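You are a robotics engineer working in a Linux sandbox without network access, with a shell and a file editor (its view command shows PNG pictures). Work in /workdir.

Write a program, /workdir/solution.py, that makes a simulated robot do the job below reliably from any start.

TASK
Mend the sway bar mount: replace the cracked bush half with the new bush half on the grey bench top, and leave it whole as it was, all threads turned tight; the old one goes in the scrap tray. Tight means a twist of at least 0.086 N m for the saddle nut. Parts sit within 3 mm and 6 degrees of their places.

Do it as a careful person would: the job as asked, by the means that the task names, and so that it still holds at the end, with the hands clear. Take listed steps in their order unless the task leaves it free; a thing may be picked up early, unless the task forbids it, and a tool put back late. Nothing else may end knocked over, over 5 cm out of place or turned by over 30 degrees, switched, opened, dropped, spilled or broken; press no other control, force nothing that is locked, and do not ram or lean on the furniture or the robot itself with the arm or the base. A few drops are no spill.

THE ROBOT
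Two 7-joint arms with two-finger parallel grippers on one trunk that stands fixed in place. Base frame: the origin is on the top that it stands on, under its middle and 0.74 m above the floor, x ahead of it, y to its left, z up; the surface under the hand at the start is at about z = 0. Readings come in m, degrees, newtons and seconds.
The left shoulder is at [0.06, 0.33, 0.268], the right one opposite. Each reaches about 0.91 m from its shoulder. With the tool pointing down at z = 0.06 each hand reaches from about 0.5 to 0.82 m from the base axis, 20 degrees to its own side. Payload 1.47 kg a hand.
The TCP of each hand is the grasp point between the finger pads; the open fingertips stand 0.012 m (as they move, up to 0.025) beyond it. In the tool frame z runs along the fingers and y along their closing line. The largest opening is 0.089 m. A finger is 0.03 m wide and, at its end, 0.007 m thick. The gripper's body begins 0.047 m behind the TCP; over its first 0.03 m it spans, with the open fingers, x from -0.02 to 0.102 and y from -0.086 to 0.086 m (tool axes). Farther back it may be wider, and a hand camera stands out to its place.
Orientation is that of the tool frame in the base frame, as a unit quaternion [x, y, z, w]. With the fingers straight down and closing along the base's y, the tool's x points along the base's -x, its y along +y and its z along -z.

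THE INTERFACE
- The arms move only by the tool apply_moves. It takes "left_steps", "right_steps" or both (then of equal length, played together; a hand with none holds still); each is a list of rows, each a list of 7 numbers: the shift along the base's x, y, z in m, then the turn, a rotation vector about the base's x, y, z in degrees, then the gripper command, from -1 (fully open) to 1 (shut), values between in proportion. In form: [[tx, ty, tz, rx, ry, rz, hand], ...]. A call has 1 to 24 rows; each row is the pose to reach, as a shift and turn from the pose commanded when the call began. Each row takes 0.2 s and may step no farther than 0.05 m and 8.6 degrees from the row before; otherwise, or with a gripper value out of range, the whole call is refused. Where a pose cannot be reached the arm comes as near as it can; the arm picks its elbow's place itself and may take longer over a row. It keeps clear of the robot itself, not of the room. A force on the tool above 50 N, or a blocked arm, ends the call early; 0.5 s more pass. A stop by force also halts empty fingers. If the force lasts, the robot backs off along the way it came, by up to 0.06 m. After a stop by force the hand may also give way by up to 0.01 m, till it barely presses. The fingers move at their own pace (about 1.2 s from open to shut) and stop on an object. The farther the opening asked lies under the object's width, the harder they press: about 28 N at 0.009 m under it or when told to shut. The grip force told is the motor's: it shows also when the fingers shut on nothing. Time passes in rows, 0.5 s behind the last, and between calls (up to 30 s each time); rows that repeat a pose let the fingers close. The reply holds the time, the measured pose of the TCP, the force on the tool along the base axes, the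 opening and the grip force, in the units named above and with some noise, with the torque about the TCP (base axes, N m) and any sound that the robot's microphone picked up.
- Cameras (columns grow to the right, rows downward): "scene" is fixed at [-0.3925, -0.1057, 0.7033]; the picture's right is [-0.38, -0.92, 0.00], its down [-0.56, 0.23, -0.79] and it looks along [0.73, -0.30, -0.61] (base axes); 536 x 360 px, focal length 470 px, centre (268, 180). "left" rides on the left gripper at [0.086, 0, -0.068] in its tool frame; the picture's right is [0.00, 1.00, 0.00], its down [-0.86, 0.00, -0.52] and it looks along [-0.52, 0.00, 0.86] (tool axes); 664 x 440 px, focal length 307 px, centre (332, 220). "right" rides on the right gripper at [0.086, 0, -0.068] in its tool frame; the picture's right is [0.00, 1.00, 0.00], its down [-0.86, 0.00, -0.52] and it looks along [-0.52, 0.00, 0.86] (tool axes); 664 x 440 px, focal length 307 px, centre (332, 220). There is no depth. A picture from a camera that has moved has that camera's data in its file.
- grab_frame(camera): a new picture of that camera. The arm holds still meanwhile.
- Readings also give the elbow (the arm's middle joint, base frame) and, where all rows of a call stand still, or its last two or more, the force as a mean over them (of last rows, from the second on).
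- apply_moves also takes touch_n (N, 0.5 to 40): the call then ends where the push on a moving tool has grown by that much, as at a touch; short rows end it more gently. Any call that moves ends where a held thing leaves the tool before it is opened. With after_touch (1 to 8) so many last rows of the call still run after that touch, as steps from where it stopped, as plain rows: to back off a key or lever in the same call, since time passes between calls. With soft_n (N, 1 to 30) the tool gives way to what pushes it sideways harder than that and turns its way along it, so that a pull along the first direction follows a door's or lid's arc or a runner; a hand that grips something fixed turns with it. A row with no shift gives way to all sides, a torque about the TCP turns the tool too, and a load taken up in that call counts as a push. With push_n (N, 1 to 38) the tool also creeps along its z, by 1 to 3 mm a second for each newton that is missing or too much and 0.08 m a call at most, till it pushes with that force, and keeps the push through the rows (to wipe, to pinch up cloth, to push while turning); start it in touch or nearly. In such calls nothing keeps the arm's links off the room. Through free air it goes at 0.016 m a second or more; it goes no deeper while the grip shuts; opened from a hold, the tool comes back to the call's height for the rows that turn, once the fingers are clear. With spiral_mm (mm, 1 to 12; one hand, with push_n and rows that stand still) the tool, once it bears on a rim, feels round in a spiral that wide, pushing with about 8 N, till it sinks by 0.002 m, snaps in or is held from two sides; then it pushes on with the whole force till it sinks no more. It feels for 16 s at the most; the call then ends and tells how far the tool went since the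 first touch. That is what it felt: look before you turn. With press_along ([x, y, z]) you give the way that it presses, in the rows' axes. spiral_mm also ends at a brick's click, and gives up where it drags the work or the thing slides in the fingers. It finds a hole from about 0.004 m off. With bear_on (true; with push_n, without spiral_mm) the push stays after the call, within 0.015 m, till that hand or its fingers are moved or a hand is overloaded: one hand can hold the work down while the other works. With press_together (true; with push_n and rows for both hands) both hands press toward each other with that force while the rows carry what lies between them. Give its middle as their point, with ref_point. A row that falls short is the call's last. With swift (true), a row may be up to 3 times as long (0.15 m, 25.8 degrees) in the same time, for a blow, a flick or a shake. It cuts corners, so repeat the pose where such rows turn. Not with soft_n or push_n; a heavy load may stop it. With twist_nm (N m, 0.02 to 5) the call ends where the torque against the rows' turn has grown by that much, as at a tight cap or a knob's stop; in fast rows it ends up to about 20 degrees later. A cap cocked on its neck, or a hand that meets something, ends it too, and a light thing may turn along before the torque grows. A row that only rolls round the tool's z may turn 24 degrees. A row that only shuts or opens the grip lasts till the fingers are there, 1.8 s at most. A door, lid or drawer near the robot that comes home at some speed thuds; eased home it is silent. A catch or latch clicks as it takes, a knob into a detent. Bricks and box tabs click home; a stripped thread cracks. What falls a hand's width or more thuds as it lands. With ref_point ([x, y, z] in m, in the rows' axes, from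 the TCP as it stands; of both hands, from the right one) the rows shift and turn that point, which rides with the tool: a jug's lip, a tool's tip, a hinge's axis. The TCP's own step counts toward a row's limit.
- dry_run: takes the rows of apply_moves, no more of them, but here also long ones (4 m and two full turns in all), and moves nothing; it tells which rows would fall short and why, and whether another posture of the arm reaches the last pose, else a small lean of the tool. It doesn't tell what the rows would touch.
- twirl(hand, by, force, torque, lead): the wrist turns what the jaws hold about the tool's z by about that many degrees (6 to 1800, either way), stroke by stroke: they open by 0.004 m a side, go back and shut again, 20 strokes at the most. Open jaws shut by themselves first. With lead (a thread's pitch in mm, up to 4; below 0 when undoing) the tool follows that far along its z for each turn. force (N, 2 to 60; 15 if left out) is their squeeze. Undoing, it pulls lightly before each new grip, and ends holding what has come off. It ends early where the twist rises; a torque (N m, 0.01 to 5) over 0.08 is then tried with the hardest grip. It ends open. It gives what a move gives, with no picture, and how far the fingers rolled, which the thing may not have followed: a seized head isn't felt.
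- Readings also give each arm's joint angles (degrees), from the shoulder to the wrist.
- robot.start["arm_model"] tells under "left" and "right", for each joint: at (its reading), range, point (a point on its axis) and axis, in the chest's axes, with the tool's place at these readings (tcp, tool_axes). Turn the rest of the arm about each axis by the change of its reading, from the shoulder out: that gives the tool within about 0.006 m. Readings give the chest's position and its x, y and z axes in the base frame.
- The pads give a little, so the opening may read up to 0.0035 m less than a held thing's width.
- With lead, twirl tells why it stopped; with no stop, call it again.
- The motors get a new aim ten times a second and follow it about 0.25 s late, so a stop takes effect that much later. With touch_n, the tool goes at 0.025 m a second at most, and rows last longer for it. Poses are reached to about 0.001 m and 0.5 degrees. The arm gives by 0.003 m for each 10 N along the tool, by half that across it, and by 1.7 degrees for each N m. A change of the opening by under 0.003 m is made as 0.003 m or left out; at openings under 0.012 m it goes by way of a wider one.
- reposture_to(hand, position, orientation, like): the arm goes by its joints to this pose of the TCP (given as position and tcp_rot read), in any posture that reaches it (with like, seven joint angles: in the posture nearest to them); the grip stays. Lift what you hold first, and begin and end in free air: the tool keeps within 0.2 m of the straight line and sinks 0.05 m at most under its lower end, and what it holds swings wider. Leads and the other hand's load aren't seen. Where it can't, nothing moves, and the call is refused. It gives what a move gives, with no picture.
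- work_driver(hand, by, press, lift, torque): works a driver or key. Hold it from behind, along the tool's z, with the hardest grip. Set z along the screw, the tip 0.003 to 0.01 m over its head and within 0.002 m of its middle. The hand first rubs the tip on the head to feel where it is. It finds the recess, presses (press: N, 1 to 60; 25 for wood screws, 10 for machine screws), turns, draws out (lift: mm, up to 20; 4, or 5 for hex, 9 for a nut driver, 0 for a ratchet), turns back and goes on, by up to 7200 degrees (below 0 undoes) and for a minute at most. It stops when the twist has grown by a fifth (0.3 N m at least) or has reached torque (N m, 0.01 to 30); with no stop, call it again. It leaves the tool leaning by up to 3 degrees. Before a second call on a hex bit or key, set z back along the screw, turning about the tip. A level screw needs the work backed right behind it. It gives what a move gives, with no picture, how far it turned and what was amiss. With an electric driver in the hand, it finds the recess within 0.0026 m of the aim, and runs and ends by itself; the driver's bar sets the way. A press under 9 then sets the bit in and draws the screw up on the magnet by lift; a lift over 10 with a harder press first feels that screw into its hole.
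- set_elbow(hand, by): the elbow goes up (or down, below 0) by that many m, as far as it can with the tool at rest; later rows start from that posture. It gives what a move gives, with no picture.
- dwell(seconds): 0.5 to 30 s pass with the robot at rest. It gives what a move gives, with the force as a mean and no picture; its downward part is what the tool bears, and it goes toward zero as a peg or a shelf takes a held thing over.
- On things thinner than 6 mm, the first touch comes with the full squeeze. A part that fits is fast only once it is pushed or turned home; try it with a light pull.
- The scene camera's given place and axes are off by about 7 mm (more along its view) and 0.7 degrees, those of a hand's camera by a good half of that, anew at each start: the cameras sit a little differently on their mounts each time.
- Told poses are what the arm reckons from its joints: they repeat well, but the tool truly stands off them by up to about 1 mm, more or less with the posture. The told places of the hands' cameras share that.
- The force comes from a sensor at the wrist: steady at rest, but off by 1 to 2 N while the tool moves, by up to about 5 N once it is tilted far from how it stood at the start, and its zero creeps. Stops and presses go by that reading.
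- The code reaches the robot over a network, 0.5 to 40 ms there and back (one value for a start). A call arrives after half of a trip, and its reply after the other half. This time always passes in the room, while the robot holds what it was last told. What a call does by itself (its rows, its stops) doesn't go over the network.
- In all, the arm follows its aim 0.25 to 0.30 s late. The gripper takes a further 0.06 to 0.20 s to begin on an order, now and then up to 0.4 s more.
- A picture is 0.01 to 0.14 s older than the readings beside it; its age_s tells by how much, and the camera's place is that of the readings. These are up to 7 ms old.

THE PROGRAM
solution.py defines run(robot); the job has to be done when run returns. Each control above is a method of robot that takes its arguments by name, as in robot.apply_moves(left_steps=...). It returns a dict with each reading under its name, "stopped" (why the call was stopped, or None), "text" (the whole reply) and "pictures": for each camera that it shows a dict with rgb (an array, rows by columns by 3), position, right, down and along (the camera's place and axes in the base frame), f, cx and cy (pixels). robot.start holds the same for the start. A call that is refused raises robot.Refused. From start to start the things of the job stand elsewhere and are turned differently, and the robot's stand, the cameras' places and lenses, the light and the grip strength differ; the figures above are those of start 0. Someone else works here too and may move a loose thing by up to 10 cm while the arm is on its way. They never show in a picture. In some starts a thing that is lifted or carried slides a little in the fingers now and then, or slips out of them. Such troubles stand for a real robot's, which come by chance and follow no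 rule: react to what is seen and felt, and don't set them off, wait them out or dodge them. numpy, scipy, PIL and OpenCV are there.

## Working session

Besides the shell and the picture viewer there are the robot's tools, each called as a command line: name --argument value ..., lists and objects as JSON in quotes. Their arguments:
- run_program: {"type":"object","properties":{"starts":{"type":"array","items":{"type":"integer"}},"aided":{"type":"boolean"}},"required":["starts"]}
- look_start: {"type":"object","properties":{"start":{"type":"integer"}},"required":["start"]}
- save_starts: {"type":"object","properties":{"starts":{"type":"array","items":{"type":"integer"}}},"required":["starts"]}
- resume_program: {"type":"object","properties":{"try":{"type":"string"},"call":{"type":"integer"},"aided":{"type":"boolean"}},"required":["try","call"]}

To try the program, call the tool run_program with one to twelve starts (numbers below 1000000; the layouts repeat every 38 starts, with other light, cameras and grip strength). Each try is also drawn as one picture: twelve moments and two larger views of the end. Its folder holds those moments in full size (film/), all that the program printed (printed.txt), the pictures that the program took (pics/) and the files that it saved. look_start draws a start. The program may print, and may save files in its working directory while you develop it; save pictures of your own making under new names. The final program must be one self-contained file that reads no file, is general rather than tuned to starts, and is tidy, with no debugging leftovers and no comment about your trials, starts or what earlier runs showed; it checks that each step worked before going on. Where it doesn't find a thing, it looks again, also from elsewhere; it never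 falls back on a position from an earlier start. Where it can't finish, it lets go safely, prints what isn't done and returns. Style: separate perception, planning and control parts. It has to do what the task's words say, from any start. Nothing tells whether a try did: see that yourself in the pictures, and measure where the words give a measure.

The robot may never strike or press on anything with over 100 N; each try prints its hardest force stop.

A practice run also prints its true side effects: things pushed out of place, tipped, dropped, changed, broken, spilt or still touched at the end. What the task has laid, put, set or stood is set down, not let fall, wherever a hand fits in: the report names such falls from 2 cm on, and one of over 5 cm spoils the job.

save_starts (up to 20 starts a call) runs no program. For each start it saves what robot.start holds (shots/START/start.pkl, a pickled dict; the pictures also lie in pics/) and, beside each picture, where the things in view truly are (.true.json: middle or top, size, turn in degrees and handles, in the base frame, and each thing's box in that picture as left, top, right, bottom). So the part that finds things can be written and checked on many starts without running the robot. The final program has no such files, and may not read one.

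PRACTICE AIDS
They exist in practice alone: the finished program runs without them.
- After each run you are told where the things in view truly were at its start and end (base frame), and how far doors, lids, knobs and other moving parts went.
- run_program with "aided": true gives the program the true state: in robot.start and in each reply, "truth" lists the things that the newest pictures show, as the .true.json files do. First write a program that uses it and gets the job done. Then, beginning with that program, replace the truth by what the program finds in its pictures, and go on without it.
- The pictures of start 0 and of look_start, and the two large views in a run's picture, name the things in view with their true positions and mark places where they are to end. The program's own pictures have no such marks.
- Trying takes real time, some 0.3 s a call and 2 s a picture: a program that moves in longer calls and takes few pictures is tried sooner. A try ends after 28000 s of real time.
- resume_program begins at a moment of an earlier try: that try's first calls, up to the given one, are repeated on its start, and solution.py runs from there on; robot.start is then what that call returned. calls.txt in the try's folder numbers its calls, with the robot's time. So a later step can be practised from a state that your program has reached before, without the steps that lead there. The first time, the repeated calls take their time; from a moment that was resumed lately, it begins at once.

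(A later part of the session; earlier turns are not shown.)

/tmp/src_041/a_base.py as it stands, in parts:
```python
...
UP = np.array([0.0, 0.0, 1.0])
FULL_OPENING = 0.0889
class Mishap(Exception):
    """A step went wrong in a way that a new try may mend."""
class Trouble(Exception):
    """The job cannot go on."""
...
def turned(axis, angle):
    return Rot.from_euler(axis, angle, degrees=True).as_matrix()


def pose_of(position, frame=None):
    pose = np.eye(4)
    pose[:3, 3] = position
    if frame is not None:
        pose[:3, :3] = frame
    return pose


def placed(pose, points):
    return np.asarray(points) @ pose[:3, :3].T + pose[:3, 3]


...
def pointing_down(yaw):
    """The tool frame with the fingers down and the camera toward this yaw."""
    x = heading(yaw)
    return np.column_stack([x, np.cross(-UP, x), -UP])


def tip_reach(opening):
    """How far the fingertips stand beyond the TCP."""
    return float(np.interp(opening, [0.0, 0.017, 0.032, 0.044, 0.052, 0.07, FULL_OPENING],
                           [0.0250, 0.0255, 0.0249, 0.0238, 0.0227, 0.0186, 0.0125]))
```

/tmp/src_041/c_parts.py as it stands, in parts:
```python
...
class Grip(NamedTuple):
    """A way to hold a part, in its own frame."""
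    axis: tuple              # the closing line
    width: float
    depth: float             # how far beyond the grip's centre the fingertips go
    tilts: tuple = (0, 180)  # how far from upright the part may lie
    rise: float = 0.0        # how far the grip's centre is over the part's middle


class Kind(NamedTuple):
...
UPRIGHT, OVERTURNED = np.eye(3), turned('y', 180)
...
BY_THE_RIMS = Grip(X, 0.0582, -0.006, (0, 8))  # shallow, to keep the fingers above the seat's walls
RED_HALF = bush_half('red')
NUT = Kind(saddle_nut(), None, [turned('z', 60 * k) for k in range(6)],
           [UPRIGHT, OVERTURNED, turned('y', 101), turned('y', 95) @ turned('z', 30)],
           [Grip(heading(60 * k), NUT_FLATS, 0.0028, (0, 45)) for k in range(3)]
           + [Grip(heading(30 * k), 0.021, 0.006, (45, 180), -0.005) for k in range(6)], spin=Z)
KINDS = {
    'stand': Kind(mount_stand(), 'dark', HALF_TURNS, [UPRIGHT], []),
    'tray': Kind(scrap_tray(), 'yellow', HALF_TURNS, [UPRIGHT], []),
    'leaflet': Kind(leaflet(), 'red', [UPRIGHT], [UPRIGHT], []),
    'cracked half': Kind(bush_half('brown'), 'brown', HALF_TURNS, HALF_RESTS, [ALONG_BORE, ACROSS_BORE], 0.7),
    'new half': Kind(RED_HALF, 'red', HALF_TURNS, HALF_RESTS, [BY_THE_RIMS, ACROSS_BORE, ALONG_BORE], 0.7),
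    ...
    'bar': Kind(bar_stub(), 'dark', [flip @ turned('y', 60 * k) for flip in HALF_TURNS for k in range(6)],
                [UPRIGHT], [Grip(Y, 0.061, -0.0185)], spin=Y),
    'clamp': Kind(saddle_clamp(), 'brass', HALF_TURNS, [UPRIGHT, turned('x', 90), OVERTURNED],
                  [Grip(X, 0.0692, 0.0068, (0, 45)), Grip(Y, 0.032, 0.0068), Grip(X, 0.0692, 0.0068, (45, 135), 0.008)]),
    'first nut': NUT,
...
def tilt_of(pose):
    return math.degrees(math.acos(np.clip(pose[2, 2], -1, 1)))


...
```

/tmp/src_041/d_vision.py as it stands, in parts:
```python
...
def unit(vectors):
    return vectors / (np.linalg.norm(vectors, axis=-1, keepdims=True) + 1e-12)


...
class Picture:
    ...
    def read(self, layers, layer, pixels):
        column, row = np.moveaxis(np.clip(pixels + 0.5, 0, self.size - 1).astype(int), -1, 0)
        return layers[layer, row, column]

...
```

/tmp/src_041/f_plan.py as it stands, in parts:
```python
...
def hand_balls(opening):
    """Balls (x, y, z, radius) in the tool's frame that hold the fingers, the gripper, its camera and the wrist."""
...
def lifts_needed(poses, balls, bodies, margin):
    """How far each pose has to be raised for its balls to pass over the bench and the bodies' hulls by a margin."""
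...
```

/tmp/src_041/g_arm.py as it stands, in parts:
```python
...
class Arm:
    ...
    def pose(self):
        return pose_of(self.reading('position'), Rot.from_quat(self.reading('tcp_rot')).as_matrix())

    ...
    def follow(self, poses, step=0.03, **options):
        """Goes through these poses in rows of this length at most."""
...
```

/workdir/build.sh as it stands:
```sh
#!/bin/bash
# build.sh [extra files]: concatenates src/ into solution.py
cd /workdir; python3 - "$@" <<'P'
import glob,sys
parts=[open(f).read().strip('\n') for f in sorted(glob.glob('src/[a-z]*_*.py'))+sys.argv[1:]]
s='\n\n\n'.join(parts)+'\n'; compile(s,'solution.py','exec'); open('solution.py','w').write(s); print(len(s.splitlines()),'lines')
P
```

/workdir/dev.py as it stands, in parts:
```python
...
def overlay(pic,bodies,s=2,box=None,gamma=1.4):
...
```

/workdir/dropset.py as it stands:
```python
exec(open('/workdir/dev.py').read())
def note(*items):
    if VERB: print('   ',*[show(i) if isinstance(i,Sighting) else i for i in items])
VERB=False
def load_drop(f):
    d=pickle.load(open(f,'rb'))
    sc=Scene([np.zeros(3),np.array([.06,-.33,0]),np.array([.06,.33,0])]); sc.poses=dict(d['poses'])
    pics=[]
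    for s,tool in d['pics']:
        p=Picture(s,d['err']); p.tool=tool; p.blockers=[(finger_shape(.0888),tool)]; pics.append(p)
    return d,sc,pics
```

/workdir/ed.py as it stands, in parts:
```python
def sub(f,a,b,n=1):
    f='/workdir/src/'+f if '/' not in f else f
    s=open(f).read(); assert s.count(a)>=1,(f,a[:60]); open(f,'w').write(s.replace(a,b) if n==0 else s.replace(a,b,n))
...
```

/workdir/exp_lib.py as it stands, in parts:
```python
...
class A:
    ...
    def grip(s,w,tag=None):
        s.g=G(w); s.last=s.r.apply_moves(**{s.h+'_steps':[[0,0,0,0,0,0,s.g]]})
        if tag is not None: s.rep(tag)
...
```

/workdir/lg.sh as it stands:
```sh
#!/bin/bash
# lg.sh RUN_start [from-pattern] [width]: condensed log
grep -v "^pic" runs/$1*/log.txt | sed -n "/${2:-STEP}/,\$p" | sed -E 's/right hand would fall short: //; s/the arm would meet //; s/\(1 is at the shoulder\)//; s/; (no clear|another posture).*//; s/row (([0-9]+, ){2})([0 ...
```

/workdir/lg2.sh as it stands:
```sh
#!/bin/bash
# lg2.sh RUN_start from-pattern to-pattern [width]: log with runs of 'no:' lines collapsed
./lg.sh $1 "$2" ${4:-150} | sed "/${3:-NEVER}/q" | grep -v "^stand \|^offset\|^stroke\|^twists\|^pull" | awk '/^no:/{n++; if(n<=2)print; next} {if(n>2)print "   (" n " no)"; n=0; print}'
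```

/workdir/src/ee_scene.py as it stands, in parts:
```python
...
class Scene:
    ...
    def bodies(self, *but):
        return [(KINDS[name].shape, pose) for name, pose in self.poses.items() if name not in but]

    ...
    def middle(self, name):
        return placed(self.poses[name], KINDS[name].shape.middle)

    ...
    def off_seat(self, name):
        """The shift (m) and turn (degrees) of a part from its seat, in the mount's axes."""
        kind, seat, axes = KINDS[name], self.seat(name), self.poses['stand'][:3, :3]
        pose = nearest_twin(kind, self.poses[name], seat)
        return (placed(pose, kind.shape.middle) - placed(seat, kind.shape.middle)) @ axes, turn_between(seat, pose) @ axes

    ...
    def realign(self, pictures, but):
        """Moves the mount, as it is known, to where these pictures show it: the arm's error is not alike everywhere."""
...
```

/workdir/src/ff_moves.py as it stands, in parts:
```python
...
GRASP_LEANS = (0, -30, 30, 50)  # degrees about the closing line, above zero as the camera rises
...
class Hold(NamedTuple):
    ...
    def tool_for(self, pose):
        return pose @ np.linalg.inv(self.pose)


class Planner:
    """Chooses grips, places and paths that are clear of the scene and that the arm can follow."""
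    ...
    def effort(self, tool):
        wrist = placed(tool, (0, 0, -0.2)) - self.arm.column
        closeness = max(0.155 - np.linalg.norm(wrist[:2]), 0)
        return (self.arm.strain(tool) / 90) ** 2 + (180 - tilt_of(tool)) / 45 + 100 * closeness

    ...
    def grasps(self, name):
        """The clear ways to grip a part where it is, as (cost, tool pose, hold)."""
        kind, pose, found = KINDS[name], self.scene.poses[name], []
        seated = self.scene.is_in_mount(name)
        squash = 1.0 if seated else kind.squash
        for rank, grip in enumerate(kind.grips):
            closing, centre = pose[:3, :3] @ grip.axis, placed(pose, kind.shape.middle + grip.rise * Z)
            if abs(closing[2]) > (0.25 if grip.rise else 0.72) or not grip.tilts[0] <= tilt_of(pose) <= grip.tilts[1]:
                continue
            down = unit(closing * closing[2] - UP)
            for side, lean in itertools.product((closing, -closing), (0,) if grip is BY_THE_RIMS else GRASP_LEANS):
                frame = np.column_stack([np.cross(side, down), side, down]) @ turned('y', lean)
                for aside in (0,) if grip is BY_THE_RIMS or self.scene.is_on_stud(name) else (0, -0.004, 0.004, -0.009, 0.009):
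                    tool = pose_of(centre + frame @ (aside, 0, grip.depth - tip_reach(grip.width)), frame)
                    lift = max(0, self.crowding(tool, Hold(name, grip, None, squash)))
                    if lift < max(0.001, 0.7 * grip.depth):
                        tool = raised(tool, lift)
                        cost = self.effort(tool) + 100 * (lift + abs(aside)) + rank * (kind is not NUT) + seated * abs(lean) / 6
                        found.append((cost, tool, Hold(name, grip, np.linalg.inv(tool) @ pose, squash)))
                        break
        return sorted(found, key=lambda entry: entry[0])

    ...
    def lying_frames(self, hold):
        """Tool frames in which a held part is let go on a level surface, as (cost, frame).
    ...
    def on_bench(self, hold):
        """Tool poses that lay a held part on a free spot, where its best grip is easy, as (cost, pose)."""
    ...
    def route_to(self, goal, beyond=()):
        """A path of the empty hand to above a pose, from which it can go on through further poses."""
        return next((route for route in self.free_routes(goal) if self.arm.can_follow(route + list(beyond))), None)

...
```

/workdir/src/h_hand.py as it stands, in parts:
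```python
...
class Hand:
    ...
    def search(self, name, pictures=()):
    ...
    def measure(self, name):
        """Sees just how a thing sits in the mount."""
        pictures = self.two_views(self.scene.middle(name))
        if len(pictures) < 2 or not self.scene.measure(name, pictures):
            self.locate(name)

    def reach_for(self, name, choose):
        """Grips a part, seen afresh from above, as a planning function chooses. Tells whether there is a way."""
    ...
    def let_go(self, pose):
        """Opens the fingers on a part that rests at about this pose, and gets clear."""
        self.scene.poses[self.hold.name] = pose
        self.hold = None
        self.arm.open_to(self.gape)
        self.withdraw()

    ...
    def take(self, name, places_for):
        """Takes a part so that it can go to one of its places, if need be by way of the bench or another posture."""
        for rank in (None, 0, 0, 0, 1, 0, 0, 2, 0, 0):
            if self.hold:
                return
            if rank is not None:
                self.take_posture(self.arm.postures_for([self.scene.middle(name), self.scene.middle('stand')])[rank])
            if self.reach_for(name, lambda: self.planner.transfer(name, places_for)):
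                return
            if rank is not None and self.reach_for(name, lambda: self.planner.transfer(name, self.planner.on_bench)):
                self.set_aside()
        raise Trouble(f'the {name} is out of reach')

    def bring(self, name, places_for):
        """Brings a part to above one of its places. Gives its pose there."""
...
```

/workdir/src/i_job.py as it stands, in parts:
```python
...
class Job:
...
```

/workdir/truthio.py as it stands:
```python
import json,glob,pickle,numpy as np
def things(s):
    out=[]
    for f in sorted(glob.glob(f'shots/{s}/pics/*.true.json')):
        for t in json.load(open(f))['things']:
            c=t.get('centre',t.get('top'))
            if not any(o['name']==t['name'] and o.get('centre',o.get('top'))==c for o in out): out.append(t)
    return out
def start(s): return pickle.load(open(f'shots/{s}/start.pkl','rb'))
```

```bash
cd /workdir && cat parksim.py | head -30; cat > /tmp/t_clamp.py <<'P'
exec(open('/workdir/dropset.py').read())
class FakeArm(Arm):
    def __init__(s,posture):
        s.mirror=1; s.column=np.array([.06,-.33,0]); s.posture=posture; s.asked=FULL_OPENING
        s.aim=pose_of([.3,-.33,.2],pointing_down(-50))
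    wound=0.0
    def can_follow(s,p): return True
for f in sys.argv[1:]:
  d,sc,pics=load_drop(f); n=d['name']
  sc.search(n,pics,.16)
  print({k:sc.middle(k).round(3).tolist() for k in sc.poses}); print(sc.poses[n].round(3))
  pl=Planner(FakeArm('elbow right'),sc)
  for c,tool,hold in pl.grasps(n):
    fr=pl.lying_frames(hold); pb=pl.on_bench(hold)
    print(round(c,1),hold.grip,tool[:3,3].round(3),round(180-tilt_of(tool)),'frames',fr and round(fr[0][0],1),'bench',[round(c,1) for c,_ in pb], pb and round(tilt_of(pb[0][1]@hold.pose)))
P
python3 /tmp/t_clamp.py runs/041_start2/drop3.pkl runs/040_start5/drop2.pkl; ./lg2.sh 041_start2 "DROP clamp" NEVER | head -20
```

```text
from dev import *
import builtins; builtins.note=lambda *a:None
from lay import layout
from truthio import start
class FR:
    Refused=Exception
    def __init__(s,st): s.start=st
class FA(Arm):
    wound=0
    def can_follow(s,p): return True
def setup(s):
    L=layout(s); arm=FA(FR(start(s)),'right')
    sc=Scene([np.zeros(3),arm.column,np.array([.06,.33,0])])
    c,y=L['saddle clamp']; sc.set_mount(pose_of(at_height(c,0),turned('z',y)))
    c,y=L['scrap tray']; sc.poses['tray']=pose_of(at_height(c,0),turned('z',y))
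    c,y=L['leaflet']; sc.poses['leaflet']=pose_of(at_height(c,0),turned('z',y))
    if 'spare' in L: c,y=L['spare']; sc.poses['new half']=KINDS['new half'].shape.resting(at_height(c,0),turned('z',y))
    arm.posture=arm.postures_for([sc.middle('stand')])[0]
    arm.aim=pose_of(at_height(sc.middle('stand'),.2),pointing_down(bearing(sc.middle('stand')-arm.column)+POSTURES[arm.posture].yaw))
    return arm,sc,Planner(arm,sc)
def draw(sc,routes,label):
    im=np.full((330,330,3),255,'u1'); P=lambda p:np.stack([165-(p[...,1]+.15)*300,290-(p[...,0]+.1)*300],-1).astype(np.int32)
    cv2.polylines(im,[P(placed(sc.poses['stand'],[(-.6,-.23,0),(.6,-.23,0),(.6,.47,0),(-.6,.47,0)]))],True,(0,0,0))
    col={'tray':(0,200,230),'new half':(0,0,255),'upper half':(200,0,200),'clamp':(0,130,180),'bar':(0,0,0),'leaflet':(200,200,200)}
    for n,p in sc.poses.items(): cv2.fillConvexPoly(im,cv2.convexHull(P(placed(p,KINDS[n].shape.corners))),col.get(n,(120,120,120)))
    for p in sc.posts: cv2.circle(im,tuple(int(v) for v in P(p)),int(.065*300),(255,150,0),-1)
    for r in routes: cv2.polylines(im,[P(np.array([q[:3,3] for q in r]))],False,(0,160,0))
    cv2.putText(im,label,(3,15),0,.5,(0,0,0)); return im
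if __name__=='__main__':
  ims=[]
{'stand': [0.213, -0.255, 0.032], 'cracked half': [0.398, -0.407, 0.018], 'bar': [0.213, -0.255, 0.047], 'upper half': [0.213, -0.254, 0.061], 'clamp': [0.343, -0.306, 0.016], 'first nut': [0.271, -0.418, 0.006], 'second nut': [0.402, -0.454, 0.013], 'leaflet': [0.309, -0.039, 0.143], 'tray': [0.398, -0.4, 0.015], 'new half': [0.212, -0.255, 0.034]}
[[-0.401 -0.     0.916  0.327]
 [-0.916 -0.    -0.401 -0.3  ]
 [ 0.    -1.    -0.     0.016]
 [ 0.     0.     0.     1.   ]]
{'stand': [0.212, -0.255, 0.031], 'cracked half': [0.212, -0.255, 0.034], 'bar': [0.212, -0.255, 0.048], 'upper half': [0.212, -0.255, 0.063], 'clamp': [0.344, -0.4, 0.016], 'first nut': [0.285, -0.403, 0.006], 'second nut': [0.318, -0.362, 0.006], 'leaflet': [0.265, -0.023, 0.138], 'tray': [0.444, -0.405, 0.015], 'new half': [0.214, -0.47, 0.014]}
[[ 0.037 -0.001 -0.999  0.36 ]
 [-0.999 -0.    -0.037 -0.4  ]
 [-0.     1.    -0.001  0.016]
 [ 0.     0.     0.     1.   ]]
4.5 Grip(axis=array([1., 0., 0.]), width=0.0692, depth=0.0068, tilts=(45, 135), rise=0.008) [ 0.337 -0.401  0.033] 30 frames 6.3 bench [np.float64(9.9), np.float64(10.1), np.float64(10.4), np.float64(11.8), np.float64(12.1)] 90
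4.7 Grip(axis=array([1., 0., 0.]), width=0.0692, depth=0.0068, tilts=(45, 135), rise=0.008) [ 0.338 -0.401  0.031] 30 frames 6.3 bench [np.float64(9.7), np.float64(10.2), np.float64(10.5), np.float64(10.7), np.float64(11.3)] 90
6.4 Grip(axis=array([1., 0., 0.]), width=0.0692, depth=0.0068, tilts=(45, 135), rise=0.008) [ 0.332 -0.401  0.034] 50 frames 1.0 bench [np.float64(2.0), np.float64(2.3), np.float64(2.5), np.float64(2.6), np.float64(3.0)] 10
DROP clamp [0.268, -0.3236, 0.1045]
TRUTH [([0.341, -0.306, 0.016], -113.0, 90)]
MISHAP the clamp was dropped
found clamp [ 0.3269 -0.2996  0.0159] y66.4 t90.0 e0.82 c0.91 n494 s0.85
posture elbow right elbow right [75.9, -29.7, -72.4, 94.4, 151.8, -94.8, -86.4]
posture plain plain [-29.5, -29.7, -0.3, 119.6, -0.3, 89.9, 0.5]
posture elbow right elbow right [75.4, -30.1, -71.4, 94.9, 151.4, -94.8, -86.1]
posture elbow left elbow left [-134.2, -26.6, 74.0, 94.1, -154.4, -93.5, 89.5]
posture elbow right elbow right [75.7, -29.7, -72.2, 94.5, 151.8, -94.8, -86.7]
```

```bash
cd /workdir && cat >> /tmp/t_clamp.py <<'P'
  kind=KINDS[n]; pose=sc.poses[n]; grip=kind.grips[2]
  closing, centre = pose[:3, :3] @ grip.axis, placed(pose, kind.shape.middle + grip.rise * Z)
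  down = unit(closing * closing[2] - UP)
  for side, lean in itertools.product((closing, -closing), GRASP_LEANS):
    frame = np.column_stack([np.cross(side, down), side, down]) @ turned('y', lean)
    tool = pose_of(centre + frame @ (0, 0, grip.depth - tip_reach(grip.width)), frame)
    hold=Hold(n,grip,None,1.0)
    balls = np.vstack([hand_balls(width) for width in (hold.gape, hold.grip.width)])
    print(lean,{k:round(1000*lifts_needed([tool],balls,[(p,sc.poses[k]) for p in KINDS[k].shape.pieces],.0005).max()) for k in sc.poses if k!=n})
  cv2.imwrite('/tmp/o.png',np.hstack([overlay(p,sc.bodies(),1) for p in pics[:2]])[...,::-1])
P
python3 /tmp/t_clamp.py runs/041_start2/drop3.pkl | tail -8
```

```text
0 {'stand': -7, 'cracked half': -7, 'bar': -7, 'upper half': -7, 'first nut': -7, 'second nut': -7, 'leaflet': -7, 'tray': 23, 'new half': -7}
-30 {'stand': -2, 'cracked half': 15, 'bar': -2, 'upper half': -2, 'first nut': -2, 'second nut': -2, 'leaflet': -2, 'tray': 28, 'new half': -2}
30 {'stand': -2, 'cracked half': -2, 'bar': -2, 'upper half': -2, 'first nut': -2, 'second nut': -2, 'leaflet': -2, 'tray': 18, 'new half': -2}
50 {'stand': 22, 'cracked half': 1, 'bar': 22, 'upper half': 31, 'first nut': 1, 'second nut': 1, 'leaflet': 1, 'tray': 18, 'new half': 4}
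0 {'stand': -7, 'cracked half': -7, 'bar': -7, 'upper half': -7, 'first nut': -7, 'second nut': -7, 'leaflet': -7, 'tray': 23, 'new half': -7}
-30 {'stand': 45, 'cracked half': -2, 'bar': 54, 'upper half': 58, 'first nut': -2, 'second nut': -2, 'leaflet': -2, 'tray': 18, 'new half': 31}
30 {'stand': -2, 'cracked half': -2, 'bar': -2, 'upper half': -2, 'first nut': -2, 'second nut': -2, 'leaflet': -2, 'tray': 28, 'new half': -2}
50 {'stand': 1, 'cracked half': 1, 'bar': 1, 'upper half': 1, 'first nut': 1, 'second nut': 1, 'leaflet': 1, 'tray': 28, 'new half': 1}
```

View /tmp/o.png

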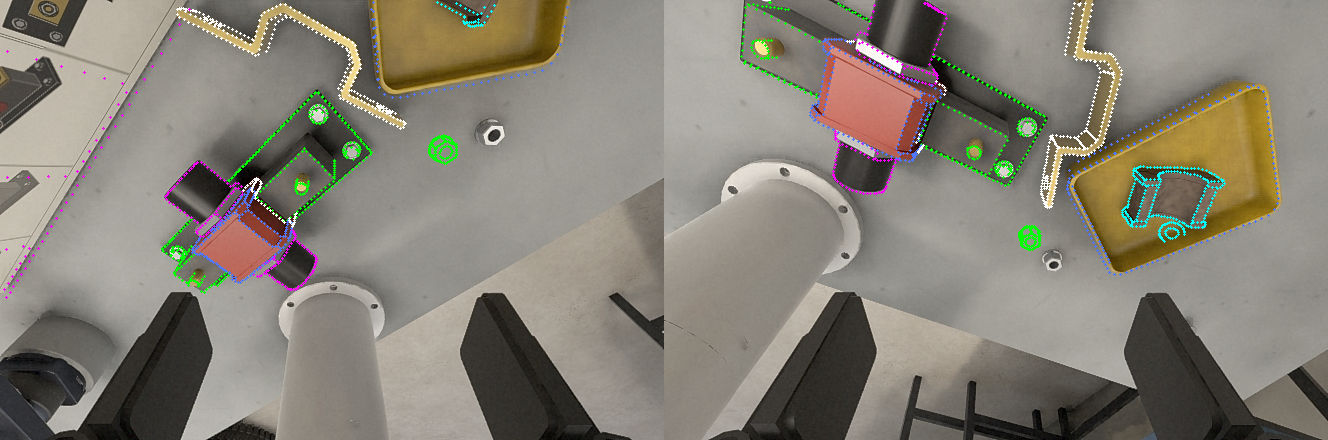

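```bash
cd /workdir && python3 - <<'P'
from ed import *
sub('c_parts.py','''    rise: float = 0.0        # how far the grip's centre is over the part's middle
''','''    rise: float = 0.0        # how far the grip's centre is over the part's middle
    lean: float = 0.0        # the hand's lean, either way, at which it holds best
''')
sub('c_parts.py','''[UPRIGHT], [Grip(Y, 0.061, -0.0185)], spin=Y),''','''[UPRIGHT], [BY_THE_COLLARS], spin=Y),''')
sub('c_parts.py','''RED_HALF = bush_half''','''BY_THE_COLLARS = Grip(Y, 0.061, -0.0185, lean=30)  # over a corner, where they stand out farthest from the tube
RED_HALF = bush_half''')
sub('c_parts.py','''Grip(X, 0.0692, 0.0068, (45, 135), 0.008)]),''','''Grip(X, 0.0692, 0.0068, (45, 135), 0.008),
                   Grip(Z, 0.0048, 0.0068, (45, 135), 0.0145)]),''')
sub('ff_moves.py','''                        cost = self.effort(tool) + 100 * (lift + abs(aside)) + rank * (kind is not NUT) + seated * abs(lean) / 6
''','''                        cost = self.effort(tool) + 100 * (lift + abs(aside)) + rank * (kind is not NUT)
                        cost += bool(seated or grip.lean) * abs(abs(lean) - grip.lean) / 6
''')
sub('h_hand.py','''        raise Trouble(f'the {name} is out of reach')

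    def bring(''','''        before = self.scene.middle(name)
        self.search(name)
        if np.linalg.norm(self.scene.middle(name) - before) > 0.01:
            raise Mishap(f'the {name} is not where it was')
        raise Trouble(f'the {name} is out of reach')

    def bring(''')
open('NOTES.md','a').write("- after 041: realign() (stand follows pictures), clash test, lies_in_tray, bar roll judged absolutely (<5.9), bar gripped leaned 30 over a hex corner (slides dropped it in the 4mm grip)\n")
P
./build.sh devnote.py; python3 /tmp/t_clamp.py runs/041_start2/drop3.pkl 2>&1| cut -c1-220 | sed -n 6,9p
```

```text
2150 lines
3.4 Grip(axis=array([0., 0., 1.]), width=0.0048, depth=0.0068, tilts=(45, 135), rise=0.0145, lean=0.0) [ 0.356 -0.312  0.034] 0 frames 6.0 bench [np.float64(10.7), np.float64(11.2), np.float64(11.2), np.float64(11.4), np
4.9 Grip(axis=array([0., 0., 1.]), width=0.0048, depth=0.0068, tilts=(45, 135), rise=0.0145, lean=0.0) [ 0.356 -0.312  0.034] 0 frames 6.0 bench [np.float64(10.8), np.float64(11.1), np.float64(11.3), np.float64(11.3), np
5.4 Grip(axis=array([0., 0., 1.]), width=0.0048, depth=0.0068, tilts=(45, 135), rise=0.0145, lean=0.0) [ 0.355 -0.313  0.041] 30 frames 6.3 bench [np.float64(11.0), np.float64(11.5), np.float64(11.5), np.float64(11.6), n
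6.0 Grip(axis=array([0., 0., 1.]), width=0.0048, depth=0.0068, tilts=(45, 135), rise=0.0145, lean=0.0) [ 0.354 -0.317  0.034] 30 frames 6.3 bench [np.float64(11.3), np.float64(11.6), np.float64(11.8), np.float64(11.9), n
```

run_program --starts '[1,12,20,27]'

```text
start 1: the program ran to its end; ended at 759 s after 404 calls; force stops 0; side effects: none; picture: runs/042_start1/film.png
truly, at the start (base frame, m): bush half middle [0.262, -0.457, 0.014], turned -160.0 degrees; bar stub middle [0.212, -0.255, 0.048], turned -45.0 degrees; bush half middle [0.212, -0.255, 0.063], turned -45.0 degrees; saddle clamp middle [0.212, -0.255, 0.066], turned -45.0 degrees; saddle nut middle [0.165, -0.208, 0.061], turned -45.0 degrees; cracked bush half middle [0.212, -0.255, 0.034], turned -45.0 degrees; tray top [0.513, -0.337, 0.004], turned -54.0 degrees; leaflet middle [0.29, -0.056, 0.133], turned -44.0 degrees; scrap tray middle [0.513, -0.337, 0.015], turned -54.0 degrees
truly, at the end (base frame, m): bush half middle [0.211, -0.255, 0.034], turned -45.0 degrees; bar stub middle [0.212, -0.255, 0.047], turned -45.0 degrees; bush half middle [0.212, -0.254, 0.061], turned -45.0 degrees; saddle clamp middle [0.212, -0.253, 0.066], turned -45.0 degrees; saddle nut middle [0.165, -0.208, 0.061], turned 106.0 degrees; saddle nut middle [0.259, -0.301, 0.061], turned -19.0 degrees; cracked bush half middle [0.516, -0.331, 0.018], turned -60.0 degrees; tray top [0.513, -0.337, 0.004], turned -54.0 degrees; leaflet middle [0.29, -0.056, 0.133], turned -44.0 degrees; scrap tray middle [0.513, -0.337, 0.015], turned -54.0 degrees
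MISHAP a move ended as short
MISHAP the bar needs another grip
The mount is mended.

start 12: the program ran to its end; ended at 789 s after 451 calls; force stops 0; side effects: none; picture: runs/042_start12/film.png
truly, at the start (base frame, m): bush half middle [0.015, -0.206, 0.014], turned 133.0 degrees; bar stub middle [0.17, 0.07, 0.048], turned -90.0 degrees; bush half middle [0.17, 0.07, 0.063], turned -90.0 degrees; saddle clamp middle [0.17, 0.07, 0.066], turned -90.0 degrees; saddle nut middle [0.17, 0.136, 0.061], turned -90.0 degrees; saddle nut middle [0.17, 0.004, 0.061], turned -90.0 degrees; tray top [0.185, -0.115, 0.004], turned -174.0 degrees; leaflet middle [0.502, 0.159, 0.133], turned -89.0 degrees; scrap tray middle [0.185, -0.115, 0.015], turned -174.0 degrees
truly, at the end (base frame, m): bush half middle [0.171, 0.07, 0.034], turned 90.0 degrees; bar stub middle [0.171, 0.07, 0.047], turned -90.0 degrees; bush half middle [0.17, 0.07, 0.061], turned -90.0 degrees; saddle clamp middle [0.171, 0.07, 0.066], turned -90.0 degrees; saddle nut middle [0.17, 0.136, 0.061], turned -60.0 degrees; saddle nut middle [0.17, 0.004, 0.061], turned -123.0 degrees; cracked bush half middle [0.183, -0.123, 0.018], turned -120.0 degrees; tray top [0.185, -0.115, 0.004], turned -174.0 degrees; scrap tray middle [0.185, -0.115, 0.015], turned -174.0 degrees; leaflet middle [0.502, 0.159, 0.133], turned -89.0 degrees
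The mount is mended.

start 20: the program ran to its end; ended at 829 s after 566 calls; force stops 0; side effects: none; picture: runs/042_start20/film.png
truly, at the start (base frame, m): bush half middle [0.018, -0.182, 0.014], turned -31.0 degrees; bar stub middle [0.17, -0.03, 0.048], turned -90.0 degrees; bush half middle [0.17, -0.03, 0.063], turned -90.0 degrees; saddle clamp middle [0.17, -0.03, 0.066], turned -90.0 degrees; saddle nut middle [0.17, 0.036, 0.061], turned -90.0 degrees; saddle nut middle [0.17, -0.096, 0.061], turned -90.0 degrees; tray top [0.256, -0.291, 0.004], turned -95.0 degrees; leaflet middle [0.492, -0.118, 0.133], turned -95.0 degrees; scrap tray middle [0.256, -0.291, 0.015], turned -95.0 degrees
truly, at the end (base frame, m): bush half middle [0.171, -0.03, 0.034], turned 90.0 degrees; bar stub middle [0.17, -0.03, 0.047], turned -90.0 degrees; bush half middle [0.171, -0.029, 0.061], turned 90.0 degrees; saddle clamp middle [0.308, -0.104, 0.016], turned -80.0 degrees; saddle nut middle [0.215, 0.055, 0.007], turned 145.0 degrees; saddle nut middle [0.26, -0.109, 0.007], turned 160.0 degrees; cracked bush half middle [0.257, -0.278, 0.018], turned -161.0 degrees; tray top [0.256, -0.291, 0.004], turned -96.0 degrees; leaflet middle [0.492, -0.118, 0.133], turned -95.0 degrees; scrap tray middle [0.256, -0.291, 0.015], turned -96.0 degrees
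MISHAP the clamp left the fingers
MISHAP the cracked half left the fingers
MISHAP the bar does not sit right
MISHAP the bar does not sit right
Stopped: the clamp is out of reach. Not done: fit the clamp; tighten the first nut; tighten the second nut; check the mount.

start 27: the program ran to its end; ended at 823 s after 522 calls; force stops 0; side effects: none; picture: runs/042_start27/film.png
truly, at the start (base frame, m): bush half middle [0.109, -0.007, 0.014], turned -107.0 degrees; bar stub middle [0.17, 0.17, 0.048], turned -90.0 degrees; bush half middle [0.17, 0.17, 0.063], turned -90.0 degrees; saddle clamp middle [0.17, 0.17, 0.066], turned -90.0 degrees; saddle nut middle [0.17, 0.236, 0.061], turned -90.0 degrees; saddle nut middle [0.17, 0.104, 0.061], turned -90.0 degrees; tray top [0.236, -0.177, 0.004], turned -73.0 degrees; leaflet middle [0.464, 0.248, 0.133], turned -79.0 degrees; scrap tray middle [0.236, -0.177, 0.015], turned -73.0 degrees
truly, at the end (base frame, m): bush half middle [0.17, 0.17, 0.034], turned -90.0 degrees; bar stub middle [0.169, 0.17, 0.047], turned -90.0 degrees; bush half middle [0.17, 0.169, 0.061], turned -90.0 degrees; saddle clamp middle [0.171, 0.169, 0.066], turned -90.0 degrees; saddle nut middle [0.17, 0.236, 0.061], turned -61.0 degrees; saddle nut middle [0.17, 0.104, 0.061], turned -63.0 degrees; cracked bush half middle [0.237, -0.165, 0.018], turned -140.0 degrees; tray top [0.236, -0.177, 0.004], turned -73.0 degrees; leaflet middle [0.464, 0.248, 0.133], turned -79.0 degrees; scrap tray middle [0.236, -0.177, 0.015], turned -73.0 degrees
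The mount is mended.
```

```bash
cd /workdir && ./lg2.sh 042_start20 "STEP take the clamp" "STEP take the upper" | head -30; echo ....; ./lg2.sh 042_start20 "STEP fit the bar" NEVER | head -70
```

```text
STEP take the clamp off 254.2 5
clamp [ 0.1699 -0.0301  0.0492] y-89.7 t0.1 e0.88 c0.99 n261 s0.92
grip clamp 0.0691 27.5 [0.3, -0.1, 1.0] -69.5852 [0.4454, -0.4707, 0.0072]
!! lost stopped in row 7 (right hand): the held thing left the tool; the commanded pose is now the measured one []
MISHAP the clamp left the fingers
found clamp [ 0.2586 -0.0456  0.016 ] y69.2 t90.0 e0.54 c0.82 n589 s0.63
found clamp [ 0.2564 -0.0456  0.0156] y71.9 t90.0 e0.77 c0.88 n864 s0.81
clamp [ 0.2566 -0.0459  0.0157] y-108.1 t90.1 e0.84 c0.99 n276 s0.89
grip clamp 0.0691 26.8 [0.2, 0.1, 1.0] -69.5288 [-0.065, -0.208, 0.2258]
held clamp [ 0.3024 -0.0897  0.0263] y-60.2 t90.2 e0.80 c0.97 n156 s0.86 0.0691 [-0.1, -0.1, -0.1, -5.2, -1.6, 2.5]
down touch [0.1, 0.8, -0.4] [0.3, 0.2, -2.4]
clamp [ 0.3035 -0.0885  0.0159] y-59.7 t90.1 e0.85 c0.99 n276 s0.90
STEP take the upper half off 303.6 6
....
STEP fit the bar 486.0 10
no: [0.2027, 0.1525, 0.0568] -53 row 3, 4, ..6 (row 3: the other arm; short by 0.006 m and 1.0 degrees
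bar [0.2012 0.1341 0.0228] y-99.2 t1.1 e0.74 c0.99 n227 s0.83
grip bar 0.0611 27.8 [0.1, -0.7, 2.9] -51.9611 [0.4, 0.0, 1.0]
held bar [ 0.1705 -0.0298  0.0934] y-90.0 t0.3 e0.77 c0.98 n185 s0.84 0.0611 [-0.1, 0.2, 0.0, -1.0, 2.8, -5.8]
down touch [-0.7, 0.2, -0.3] [-0.4, -0.8, -3.4]
measured bar [ 0.1708 -0.0291  0.0467] y-89.7 t6.4 e0.79 c0.98 n469 s0.85 [-0.4, -0.3, -1.3] [0.4, 6.3, 0.2]
MISHAP the bar does not sit right
bar [ 0.171  -0.0299  0.0469] y-90.0 t5.3 e0.83 c0.96 n193 s0.87
grip bar 0.0608 27.6 [-0.4, -0.8, 2.9] -38.577 [0.2, -0.5, 0.9]
held bar [ 0.1712 -0.0305  0.0943] y-90.1 t0.1 e0.79 c0.97 n183 s0.85 0.0608 [-0.7, -0.0, -0.1, -2.3, -0.2, -2.3]
down touch [0.9, -0.3, -0.2] [0.7, -0.5, -3.3]
measured bar [ 0.1721 -0.0292  0.0466] y-89.6 t6.4 e0.79 c0.97 n468 s0.85 [-0.1, 1.2, -1.5] [0.3, 6.3, 0.3]
MISHAP the bar does not sit right
bar [ 0.1726 -0.0299  0.0467] y-89.9 t5.9 e0.81 c0.96 n190 s0.86
grip bar 0.0608 28.0 [-0.2, -1.1, 3.2] -38.1457 [-0.1, -0.3, 1.1]
held bar [ 0.1709 -0.0302  0.0939] y-89.9 t0.2 e0.79 c0.96 n183 s0.84 0.0608 [-0.5, -0.0, -0.1, -2.8, 0.5, -3.3]
down touch [-0.5065, 0.1701, -0.3214] [-0.1, -0.1, -2.6]
measured bar [ 0.1708 -0.0292  0.0467] y-89.7 t6.7 e0.78 c0.98 n469 s0.84 [-0.3, 0.1, -1.3] [0.3, 6.6, 0.2]
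STEP fit the upper half 566.0 11
no: [0.1708, -0.0295, 0.0763] -130 row 17, 18 (row 17: the robot's body; short by 0.008 m and 4.0 degrees
upper half [ 3.36e-01  1.51e-02 -2.00e-04] y159.6 t180.0 e0.86 c1.00 n177 s0.90
grip upper half 0.0415 25.3 [0.2, -0.2, 1.9] -41.7814 [0.2, 0.3, 1.3]
no: [0.1711, -0.0295, 0.0776] -130 row 9, 10 (row 9: the robot's body; short by 0.008 m and 3.0 degrees
held upper half [ 0.1713 -0.0292  0.0832] y-89.8 t179.9 e0.82 c1.00 n124 s0.88 0.0415 [0.4, -0.1, -0.1, -0.1, 1.4, -3.0]
down touch [0.2, 0.2, -4.5] [0.5, 0.1, -0.3]
measured upper half [ 0.1711 -0.029   0.0467] y-89.9 t178.6 e0.80 c0.99 n285 s0.87 [-0.7, 0.1, -2.0] [0.2, -1.4, 0.1]
STEP fit the clamp 595.8 12
posture plain plain [-29.4, -29.5, -0.5, 119.4, -0.1, 90.0, 0.2]
clamp [ 0.3037 -0.0884  0.0158] y-59.7 t90.1 e0.83 c0.99 n271 s0.88
grip clamp 0.0691 27.7 [0.0, -0.5, 1.2] -13.4525 [0.1, -0.5, -0.7]
held clamp [ 0.3031 -0.0894  0.0258] y-60.1 t90.1 e0.81 c0.97 n153 s0.86 0.0691 [-0.7, -0.0, -0.1, 0.9, -3.4, 1.5]
down touch [0.5689, -0.364, -0.357] [0.3, -0.3, -2.5]
clamp [ 0.3043 -0.088   0.0158] y-60.0 t90.1 e0.84 c0.99 n275 s0.89
clamp [ 0.3043 -0.0883  0.0158] y-60.0 t90.1 e0.84 c0.98 n272 s0.89
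grip clamp 0.0691 27.5 [0.1, -0.4, 0.9] -13.6722 [-0.7, -0.2, 0.2]
held clamp [ 0.3043 -0.0882  0.0265] y-60.0 t90.1 e0.81 c0.98 n156 s0.87 0.0691 [-0.5, 0.1, -0.1, 0.1, -2.6, -0.5]
down touch [-0.2462, 0.0148, -0.2303] [0.3, -0.2, -2.3]
clamp [ 0.3045 -0.0876  0.016 ] y-59.9 t90.1 e0.83 c1.00 n276 s0.89
clamp [ 0.3045 -0.0881  0.0158] y-59.9 t90.1 e0.80 c1.00 n270 s0.87
grip clamp 0.0691 27.7 [0.0, -0.3, 0.9] -13.6067 [0.0994, 0.4965, -0.1385]
held clamp [ 0.3037 -0.0884  0.0259] y-59.9 t90.1 e0.81 c0.97 n155 s0.87 0.0691 [-0.3, 0.1, -0.0, 1.1, -7.4, -1.0]
down touch [-0.8, -0.2, 0.0] [0.5, -0.2, -2.1]
clamp [ 0.3047 -0.0874  0.0159] y-59.8 t90.0 e0.86 c0.99 n272 s0.90
posture elbow left elbow left [-133.9, -26.5, 74.0, 94.0, -154.5, -93.6, 90.1]
clamp [ 0.3064 -0.0868  0.0159] y-59.8 t90.0 e0.80 c0.96 n275 s0.85
grip clamp 0.0047 27.1 [0.24, -0.08, 0.46] 16.7764 [-0.3, 0.4, -0.7]
held clamp [ 0.3046 -0.0963  0.025 ] y-79.2 t89.4 e0.74 c0.93 n150 s0.80 0.0047 [-0.3, -0.1, -0.1, -7.7, 1.7, -9.2]
down touch [-0.3761, -0.1454, 0.1629] [0.3, -0.3, -2.3]
clamp [ 0.3046 -0.0957  0.016 ] y-79.9 t90.0 e0.83 c0.90 n183 s0.86
posture plain plain [-29.3, -29.4, -0.7, 119.4, -0.1, 90.0, 0.1]
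clamp [ 0.3032 -0.0962  0.016 ] y-79.9 t90.0 e0.86 c0.98 n271 s0.90
grip clamp 0.0691 27.9 [0.1, -0.4, 0.8] -31.5416 [-0.0467, 0.4414, 0.183]
held clamp [ 0.3051 -0.1014  0.0282] y-59.9 t90.3 e0.83 c0.98 n155 s0.88 0.0691 [-0.3, 0.0, 0.0, 3.6, -5.5, -2.4]
down touch [0.3573, 0.5857, -0.0268] [0.3, -0.1, -2.5]
clamp [ 0.3057 -0.1009  0.0159] y-59.9 t90.1 e0.83 c0.99 n274 s0.89
clamp [ 0.3058 -0.101   0.0158] y-59.9 t90.1 e0.85 c0.99 n273 s0.90
grip clamp 0.0691 27.8 [-0.0, -0.1, 0.9] -12.0429 [-0.6, -0.4, -0.1]
held clamp [ 0.305  -0.1015  0.026 ] y-59.9 t90.2 e0.82 c0.97 n154 s0.87 0.0691 [-0.7, 0.1, -0.0, 5.6, -6.4, -2.6]
down touch [-0.4614, 0.0018, -0.0583] [0.2, -0.2, -2.6]
clamp [ 0.3056 -0.1002  0.0159] y-59.8 t90.1 e0.82 c0.99 n277 s0.88
posture elbow right elbow right [75.9, -30.5, -71.5, 94.8, 151.2, -95.0, -85.6]
clamp [ 0.3054 -0.0995  0.0159] y-59.7 t90.1 e0.83 c0.99 n270 s0.88
grip clamp 0.0691 27.2 [0.6, -0.1, 0.6] 47.9535 [0.1148, -0.0012, -0.1244]
held clamp [ 0.2885 -0.109   0.0262] y-79.8 t90.0 e0.84 c0.98 n154 s0.89 0.0691 [-0.3, -0.0, -0.1, 3.3, -4.2, -1.3]
down touch [0.2559, 0.0023, 0.16] [0.1, -0.2, -2.6]
clamp [ 0.2896 -0.1085  0.016 ] y-79.6 t90.0 e0.83 c0.99 n274 s0.89
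posture plain plain [-29.9, -29.5, -0.2, 119.5, 0.1, 90.0, -0.4]
clamp [ 0.2895 -0.1092  0.0159] y-79.7 t90.1 e0.83 c0.98 n274 s0.88
grip clamp 0.0691 27.9 [0.2, -0.4, 0.9] -31.2808 [0.167, 0.2019, 0.2419]
```

```bash
cd /workdir && for s in 1 12 27; do echo == $s; grep "bar" runs/042_start$s/log.txt | grep -v "^STEP"| cut -c1-150; done;  ./lg2.sh 042_start1 "STEP take the bar" "STEP lay the" | head -30
```

```text
== 1
bar [ 0.2123 -0.2537  0.048 ] y-45.5 t3.0 e0.79 c1.00 n247 s0.86
grip bar 0.0607 27.4 [-0.5, -1.0, 0.6] -17.9403 [-0.8, 0.1, 0.5]
held bar [ 0.5122 -0.5077  0.0317] y-39.9 t0.2 e0.77 c0.97 n184 s0.84 0.0607 [-0.4, -0.3, 0.2, 1.2, -0.1, 0.8]
bar [ 0.5116 -0.5086  0.0227] y-39.9 t1.0 e0.75 c0.99 n218 s0.83
bar [ 0.5118 -0.5087  0.0225] y-40.0 t0.5 e0.76 c0.98 n215 s0.83
grip bar 0.0612 27.8 [-0.6, -0.7, 2.3] 40.8195 [-0.3, 0.2, 0.9]
held bar [ 0.5266 -0.5234  0.032 ] y-60.7 t0.3 e0.79 c0.99 n188 s0.86 0.0612 [-0.0, -0.3, 0.2, 0.7, -1.9, 8.7]
bar [ 0.5262 -0.5235  0.0227] y-60.2 t1.1 e0.77 c0.99 n227 s0.84
MISHAP the bar needs another grip
bar [ 0.5261 -0.5236  0.0225] y-60.2 t0.8 e0.78 c0.99 n219 s0.85
grip bar 0.0612 27.6 [-0.3, -0.5, 2.3] 20.961 [0.2, -0.1, 0.9]
held bar [ 0.2126 -0.2529  0.0903] y-45.5 t1.9 e0.81 c0.99 n194 s0.87 0.0607 [-0.6, -0.4, 1.3, 2.7, -28.2, 6.2]
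measured bar [ 0.2121 -0.2539  0.0468] y-45.2 t4.4 e0.84 c0.97 n471 s0.88 [-0.2, -0.5, -1.3] [-0.1, 4.5, 0.1]
bar [ 0.2123 -0.2539  0.0468] y-45.2 t5.9 e0.85 c0.99 n350 s0.90
== 12
bar [0.1693 0.0702 0.0482] y-90.0 t2.9 e0.81 c0.96 n200 s0.86
grip bar 0.0607 27.8 [0.5, -0.1, 0.9] 16.1211 [0.2, -0.2, 0.9]
held bar [0.3039 0.1156 0.0321] y-120.2 t0.3 e0.77 c0.99 n188 s0.84 0.0607 [0.1, -0.1, 0.2, -1.0, -1.5, 1.1]
bar [0.3038 0.1166 0.0227] y-120.1 t1.1 e0.77 c0.99 n218 s0.84
bar [0.3047 0.116  0.0226] y-120.3 t0.7 e0.77 c0.99 n210 s0.84
grip bar 0.0607 27.9 [-0.3, -0.2, 2.0] -1.6 [-0.0, 0.7, 1.5]
held bar [0.1701 0.0701 0.0948] y-90.1 t0.3 e0.80 c0.97 n186 s0.86 0.0607 [0.8, -0.1, 0.1, 1.1, 0.9, 4.6]
measured bar [0.1701 0.0698 0.0468] y-90.0 t4.4 e0.81 c0.98 n470 s0.87 [-0.1, 0.2, -1.4] [0.2, 4.3, 0.1]
bar [0.1705 0.0695 0.0466] y-89.9 t6.3 e0.87 c1.00 n343 s0.92
== 27
bar [0.1706 0.1698 0.0481] y-90.0 t2.9 e0.81 c0.98 n202 s0.86
grip bar 0.0608 28.0 [-0.0, -0.1, 1.0] 13.0653 [0.274, 0.1266, 0.3671]
held bar [ 0.4402 -0.1003  0.0326] y-159.9 t0.6 e0.75 c0.98 n189 s0.83 0.0608 [-0.5, 0.1, 0.2, -3.4, -2.7, 3.7]
bar [ 0.4402 -0.1001  0.0227] y-159.8 t1.4 e0.77 c0.99 n226 s0.84
bar [ 0.4403 -0.1003  0.0227] y-159.9 t1.5 e0.77 c0.99 n235 s0.84
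grip bar 0.0612 27.8 [-0.0, -0.4, 0.6] -11.4763 [-0.6, -0.1, -0.0]
held bar [0.1699 0.1698 0.092 ] y-89.8 t0.2 e0.76 c0.98 n199 s0.84 0.0612 [0.7, 0.2, 0.1, -1.3, 2.5, -4.4]
measured bar [0.1699 0.1698 0.0465] y-90.0 t5.9 e0.82 c0.98 n470 s0.87 [0.3, -0.7, -1.6] [0.2, 5.9, -0.0]
bar [0.1702 0.1691 0.0465] y-90.1 t8.9 e0.84 c0.99 n368 s0.89
runs/042_start1/log.txt:STEP take the bar off 296.4 7
runs/042_start1/log.txt:no: [0.5276, -0.5213, 0.0568] 42 row 21, 22, ..24 (row 21: joint 6 at its end ; short by 0.021 m and 2.0 degrees
runs/042_start1/log.txt:no: [0.5276, -0.5213, 0.0568] 42 row 21, 22, ..24 (row 21: joint 6 at its end ; short by 0.021 m and 2.0 degrees
runs/042_start1/log.txt:no: [0.5726, -0.4913, 0.0568] 37 row 21, 22, ..24 (row 21: joint 6 at its end ; short by 0.033 m and 3.0 degrees
runs/042_start1/log.txt:no: [0.5726, -0.4913, 0.0568] 37 row 21, 22, ..24 (row 21: joint 6 at its end ; short by 0.033 m and 3.0 degrees
runs/042_start1/log.txt:no: [0.5524, -0.5707, 0.0568] 26 row 20, 21, ..24 (row 20: joint 6 at its end ; short by 0.031 m and 2.0 degrees
runs/042_start1/log.txt:no: [0.5524, -0.5707, 0.0568] 26 row 20, 21, ..24 (row 20: joint 6 at its end ; short by 0.031 m and 2.0 degrees
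runs/042_start1/log.txt:no: [0.6, -0.5, 0.1] 12 row 21, 22, ..24 (row 21: joint 6 at its end ; short by 0.044 m and 2.0 degrees
runs/042_start1/log.txt:no: [0.6, -0.5, 0.1] 12 row 20, 21, ..24 (row 20: joint 6 at its end ; short by 0.044 m and 2.0 degrees
runs/042_start1/log.txt:no: [0.6, -0.5, 0.1] 41 row 21, 22, ..24 (row 21: joint 6 at its end ; short by 0.018 m and 2.0 degrees
runs/042_start1/log.txt:no: [0.6, -0.5, 0.1] 41 row 20, 21, ..24 (row 20: joint 6 at its end ; short by 0.007 m and 1.0 degrees
runs/042_start1/log.txt:stand [ 2.122e-01 -2.538e-01  1.000e-04] y-45.3 t0.1 e0.77 c0.88 n400 s0.81 [-0.4, -0.1, 0.2, -0.7, -0.5, -1.8]
runs/042_start1/log.txt:bar [ 0.2123 -0.2537  0.048 ] y-45.5 t3.0 e0.79 c1.00 n247 s0.86
runs/042_start1/log.txt:grip bar 0.0607 27.4 [-0.5, -1.0, 0.6] -17.9403 [-0.8, 0.1, 0.5]
runs/042_start1/log.txt:held bar [ 0.5122 -0.5077  0.0317] y-39.9 t0.2 e0.77 c0.97 n184 s0.84 0.0607 [-0.4, -0.3, 0.2, 1.2, -0.1, 0.8]
runs/042_start1/log.txt:down touch [-0.8, -0.2, -0.6] [-0.4, -0.8, -2.6]
runs/042_start1/log.txt:bar [ 0.5116 -0.5086  0.0227] y-39.9 t1.0 e0.75 c0.99 n218 s0.83
runs/042_start1/log.txt:STEP lay the cracked half in the tray 323.6 8
```

```bash
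cd /workdir && python3 resume.py 042_start27 15 && cat > /tmp/exp.py <<'P'
def _exp(self):
    hand,scene,pl=self.hand,self.scene,self.planner
    def choose():
        for _,tool,hold in sorted(pl.grasps('bar'),key=lambda e:e[1][2,2]):
            r=pl.route_to(tool,[tool])
            if r: return tool,hold,r
    def watch(tag):
        t0=self.arm.reply['clock']; out=[]
        for wait in (0,10,30):
            if wait: self.arm.reply=self.arm.robot.dwell(seconds=wait)
            hand.measure('bar'); s,t=scene.off_seat('bar'); out.append('%.0fs %.1f (%.1f %.1f %.1f)'%(self.arm.reply['clock']-t0,t[1],*(1000*s)))
        print(tag,' | '.join(out))
    watch('first')
    for target in (0,-2,-4,-1,-3):
        hand.reach_for('bar',choose)
        now=scene.poses['bar']; goal=now@pose_of((0,0,0),turned('y',target-scene.off_seat('bar')[1][1]))
        o=self.arm.follow([hand.hold.tool_for(goal)]*3,0.001)
        f=self.arm.force
        hand.let_go(goal)
        watch(f'{target} {o} {f}')
    hand.measure('upper half'); print(scene.off_seat('upper half'))
Job.inspect=_exp
P
./build.sh devnote.py /tmp/res.py /tmp/exp.py
```

```text
2165 lines
042_start27 call 510
2189 lines
```

resume_program --try "042_start27" --call 510

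```text
start 27: the program ran to its end; ended at 1202 s after 171 calls; force stops 0; side effects: none; picture: runs/043_start27/film.png
truly, at the start (base frame, m): bush half middle [0.109, -0.007, 0.014], turned -107.0 degrees; bar stub middle [0.17, 0.17, 0.048], turned -90.0 degrees; bush half middle [0.17, 0.17, 0.063], turned -90.0 degrees; saddle clamp middle [0.17, 0.17, 0.066], turned -90.0 degrees; saddle nut middle [0.17, 0.236, 0.061], turned -90.0 degrees; saddle nut middle [0.17, 0.104, 0.061], turned -90.0 degrees; tray top [0.236, -0.177, 0.004], turned -73.0 degrees; leaflet middle [0.464, 0.248, 0.133], turned -79.0 degrees; scrap tray middle [0.236, -0.177, 0.015], turned -73.0 degrees
truly, at the end (base frame, m): bush half middle [0.169, 0.17, 0.034], turned -90.0 degrees; bar stub middle [0.168, 0.17, 0.048], turned -90.0 degrees; bush half middle [0.17, 0.169, 0.062], turned -90.0 degrees; saddle clamp middle [0.171, 0.169, 0.066], turned -90.0 degrees; saddle nut middle [0.17, 0.236, 0.061], turned -61.0 degrees; saddle nut middle [0.17, 0.104, 0.061], turned -63.0 degrees; cracked bush half middle [0.237, -0.165, 0.018], turned -140.0 degrees; tray top [0.236, -0.177, 0.004], turned -73.0 degrees; leaflet middle [0.464, 0.248, 0.133], turned -79.0 degrees; scrap tray middle [0.236, -0.177, 0.015], turned -73.0 degrees
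first 4s 8.9 (0.3 -0.9 -1.5) | 18s 9.3 (0.3 -1.2 -1.7) | 53s 9.0 (0.4 -1.2 -1.9)
0 done [-0.44 -1.98  3.6 ] 4s 2.6 (0.1 -1.3 -1.2) | 19s 2.7 (0.1 -1.2 -1.2) | 53s 2.7 (0.1 -1.3 -1.2)
-2 done [-0.59 -1.7   1.73] 4s 2.6 (0.1 -1.8 -1.2) | 19s 3.0 (0.2 -1.6 -0.9) | 53s 3.0 (0.1 -1.6 -1.0)
-4 done [-0.33 -2.19  1.23] 4s -12.2 (0.3 -1.9 -1.5) | 19s -12.6 (0.3 -1.8 -1.5) | 53s -12.7 (0.3 -2.0 -1.6)
-1 done [-0.66  2.68  1.68] 4s 2.2 (0.3 -1.9 -0.8) | 19s 2.9 (0.2 -1.8 -0.8) | 53s 2.4 (0.2 -1.8 -0.8)
-3 done [-0.37 -1.48  1.46] 4s 2.6 (0.3 -2.3 -1.1) | 19s 2.4 (0.2 -2.2 -1.1) | 53s 2.9 (0.1 -2.2 -0.9)
(array([ 8.00658326e-05, -1.10669472e-03, -1.72716628e-03]), array([-0.24197838,  0.59469313,  0.48765697]))
The mount is mended.
```

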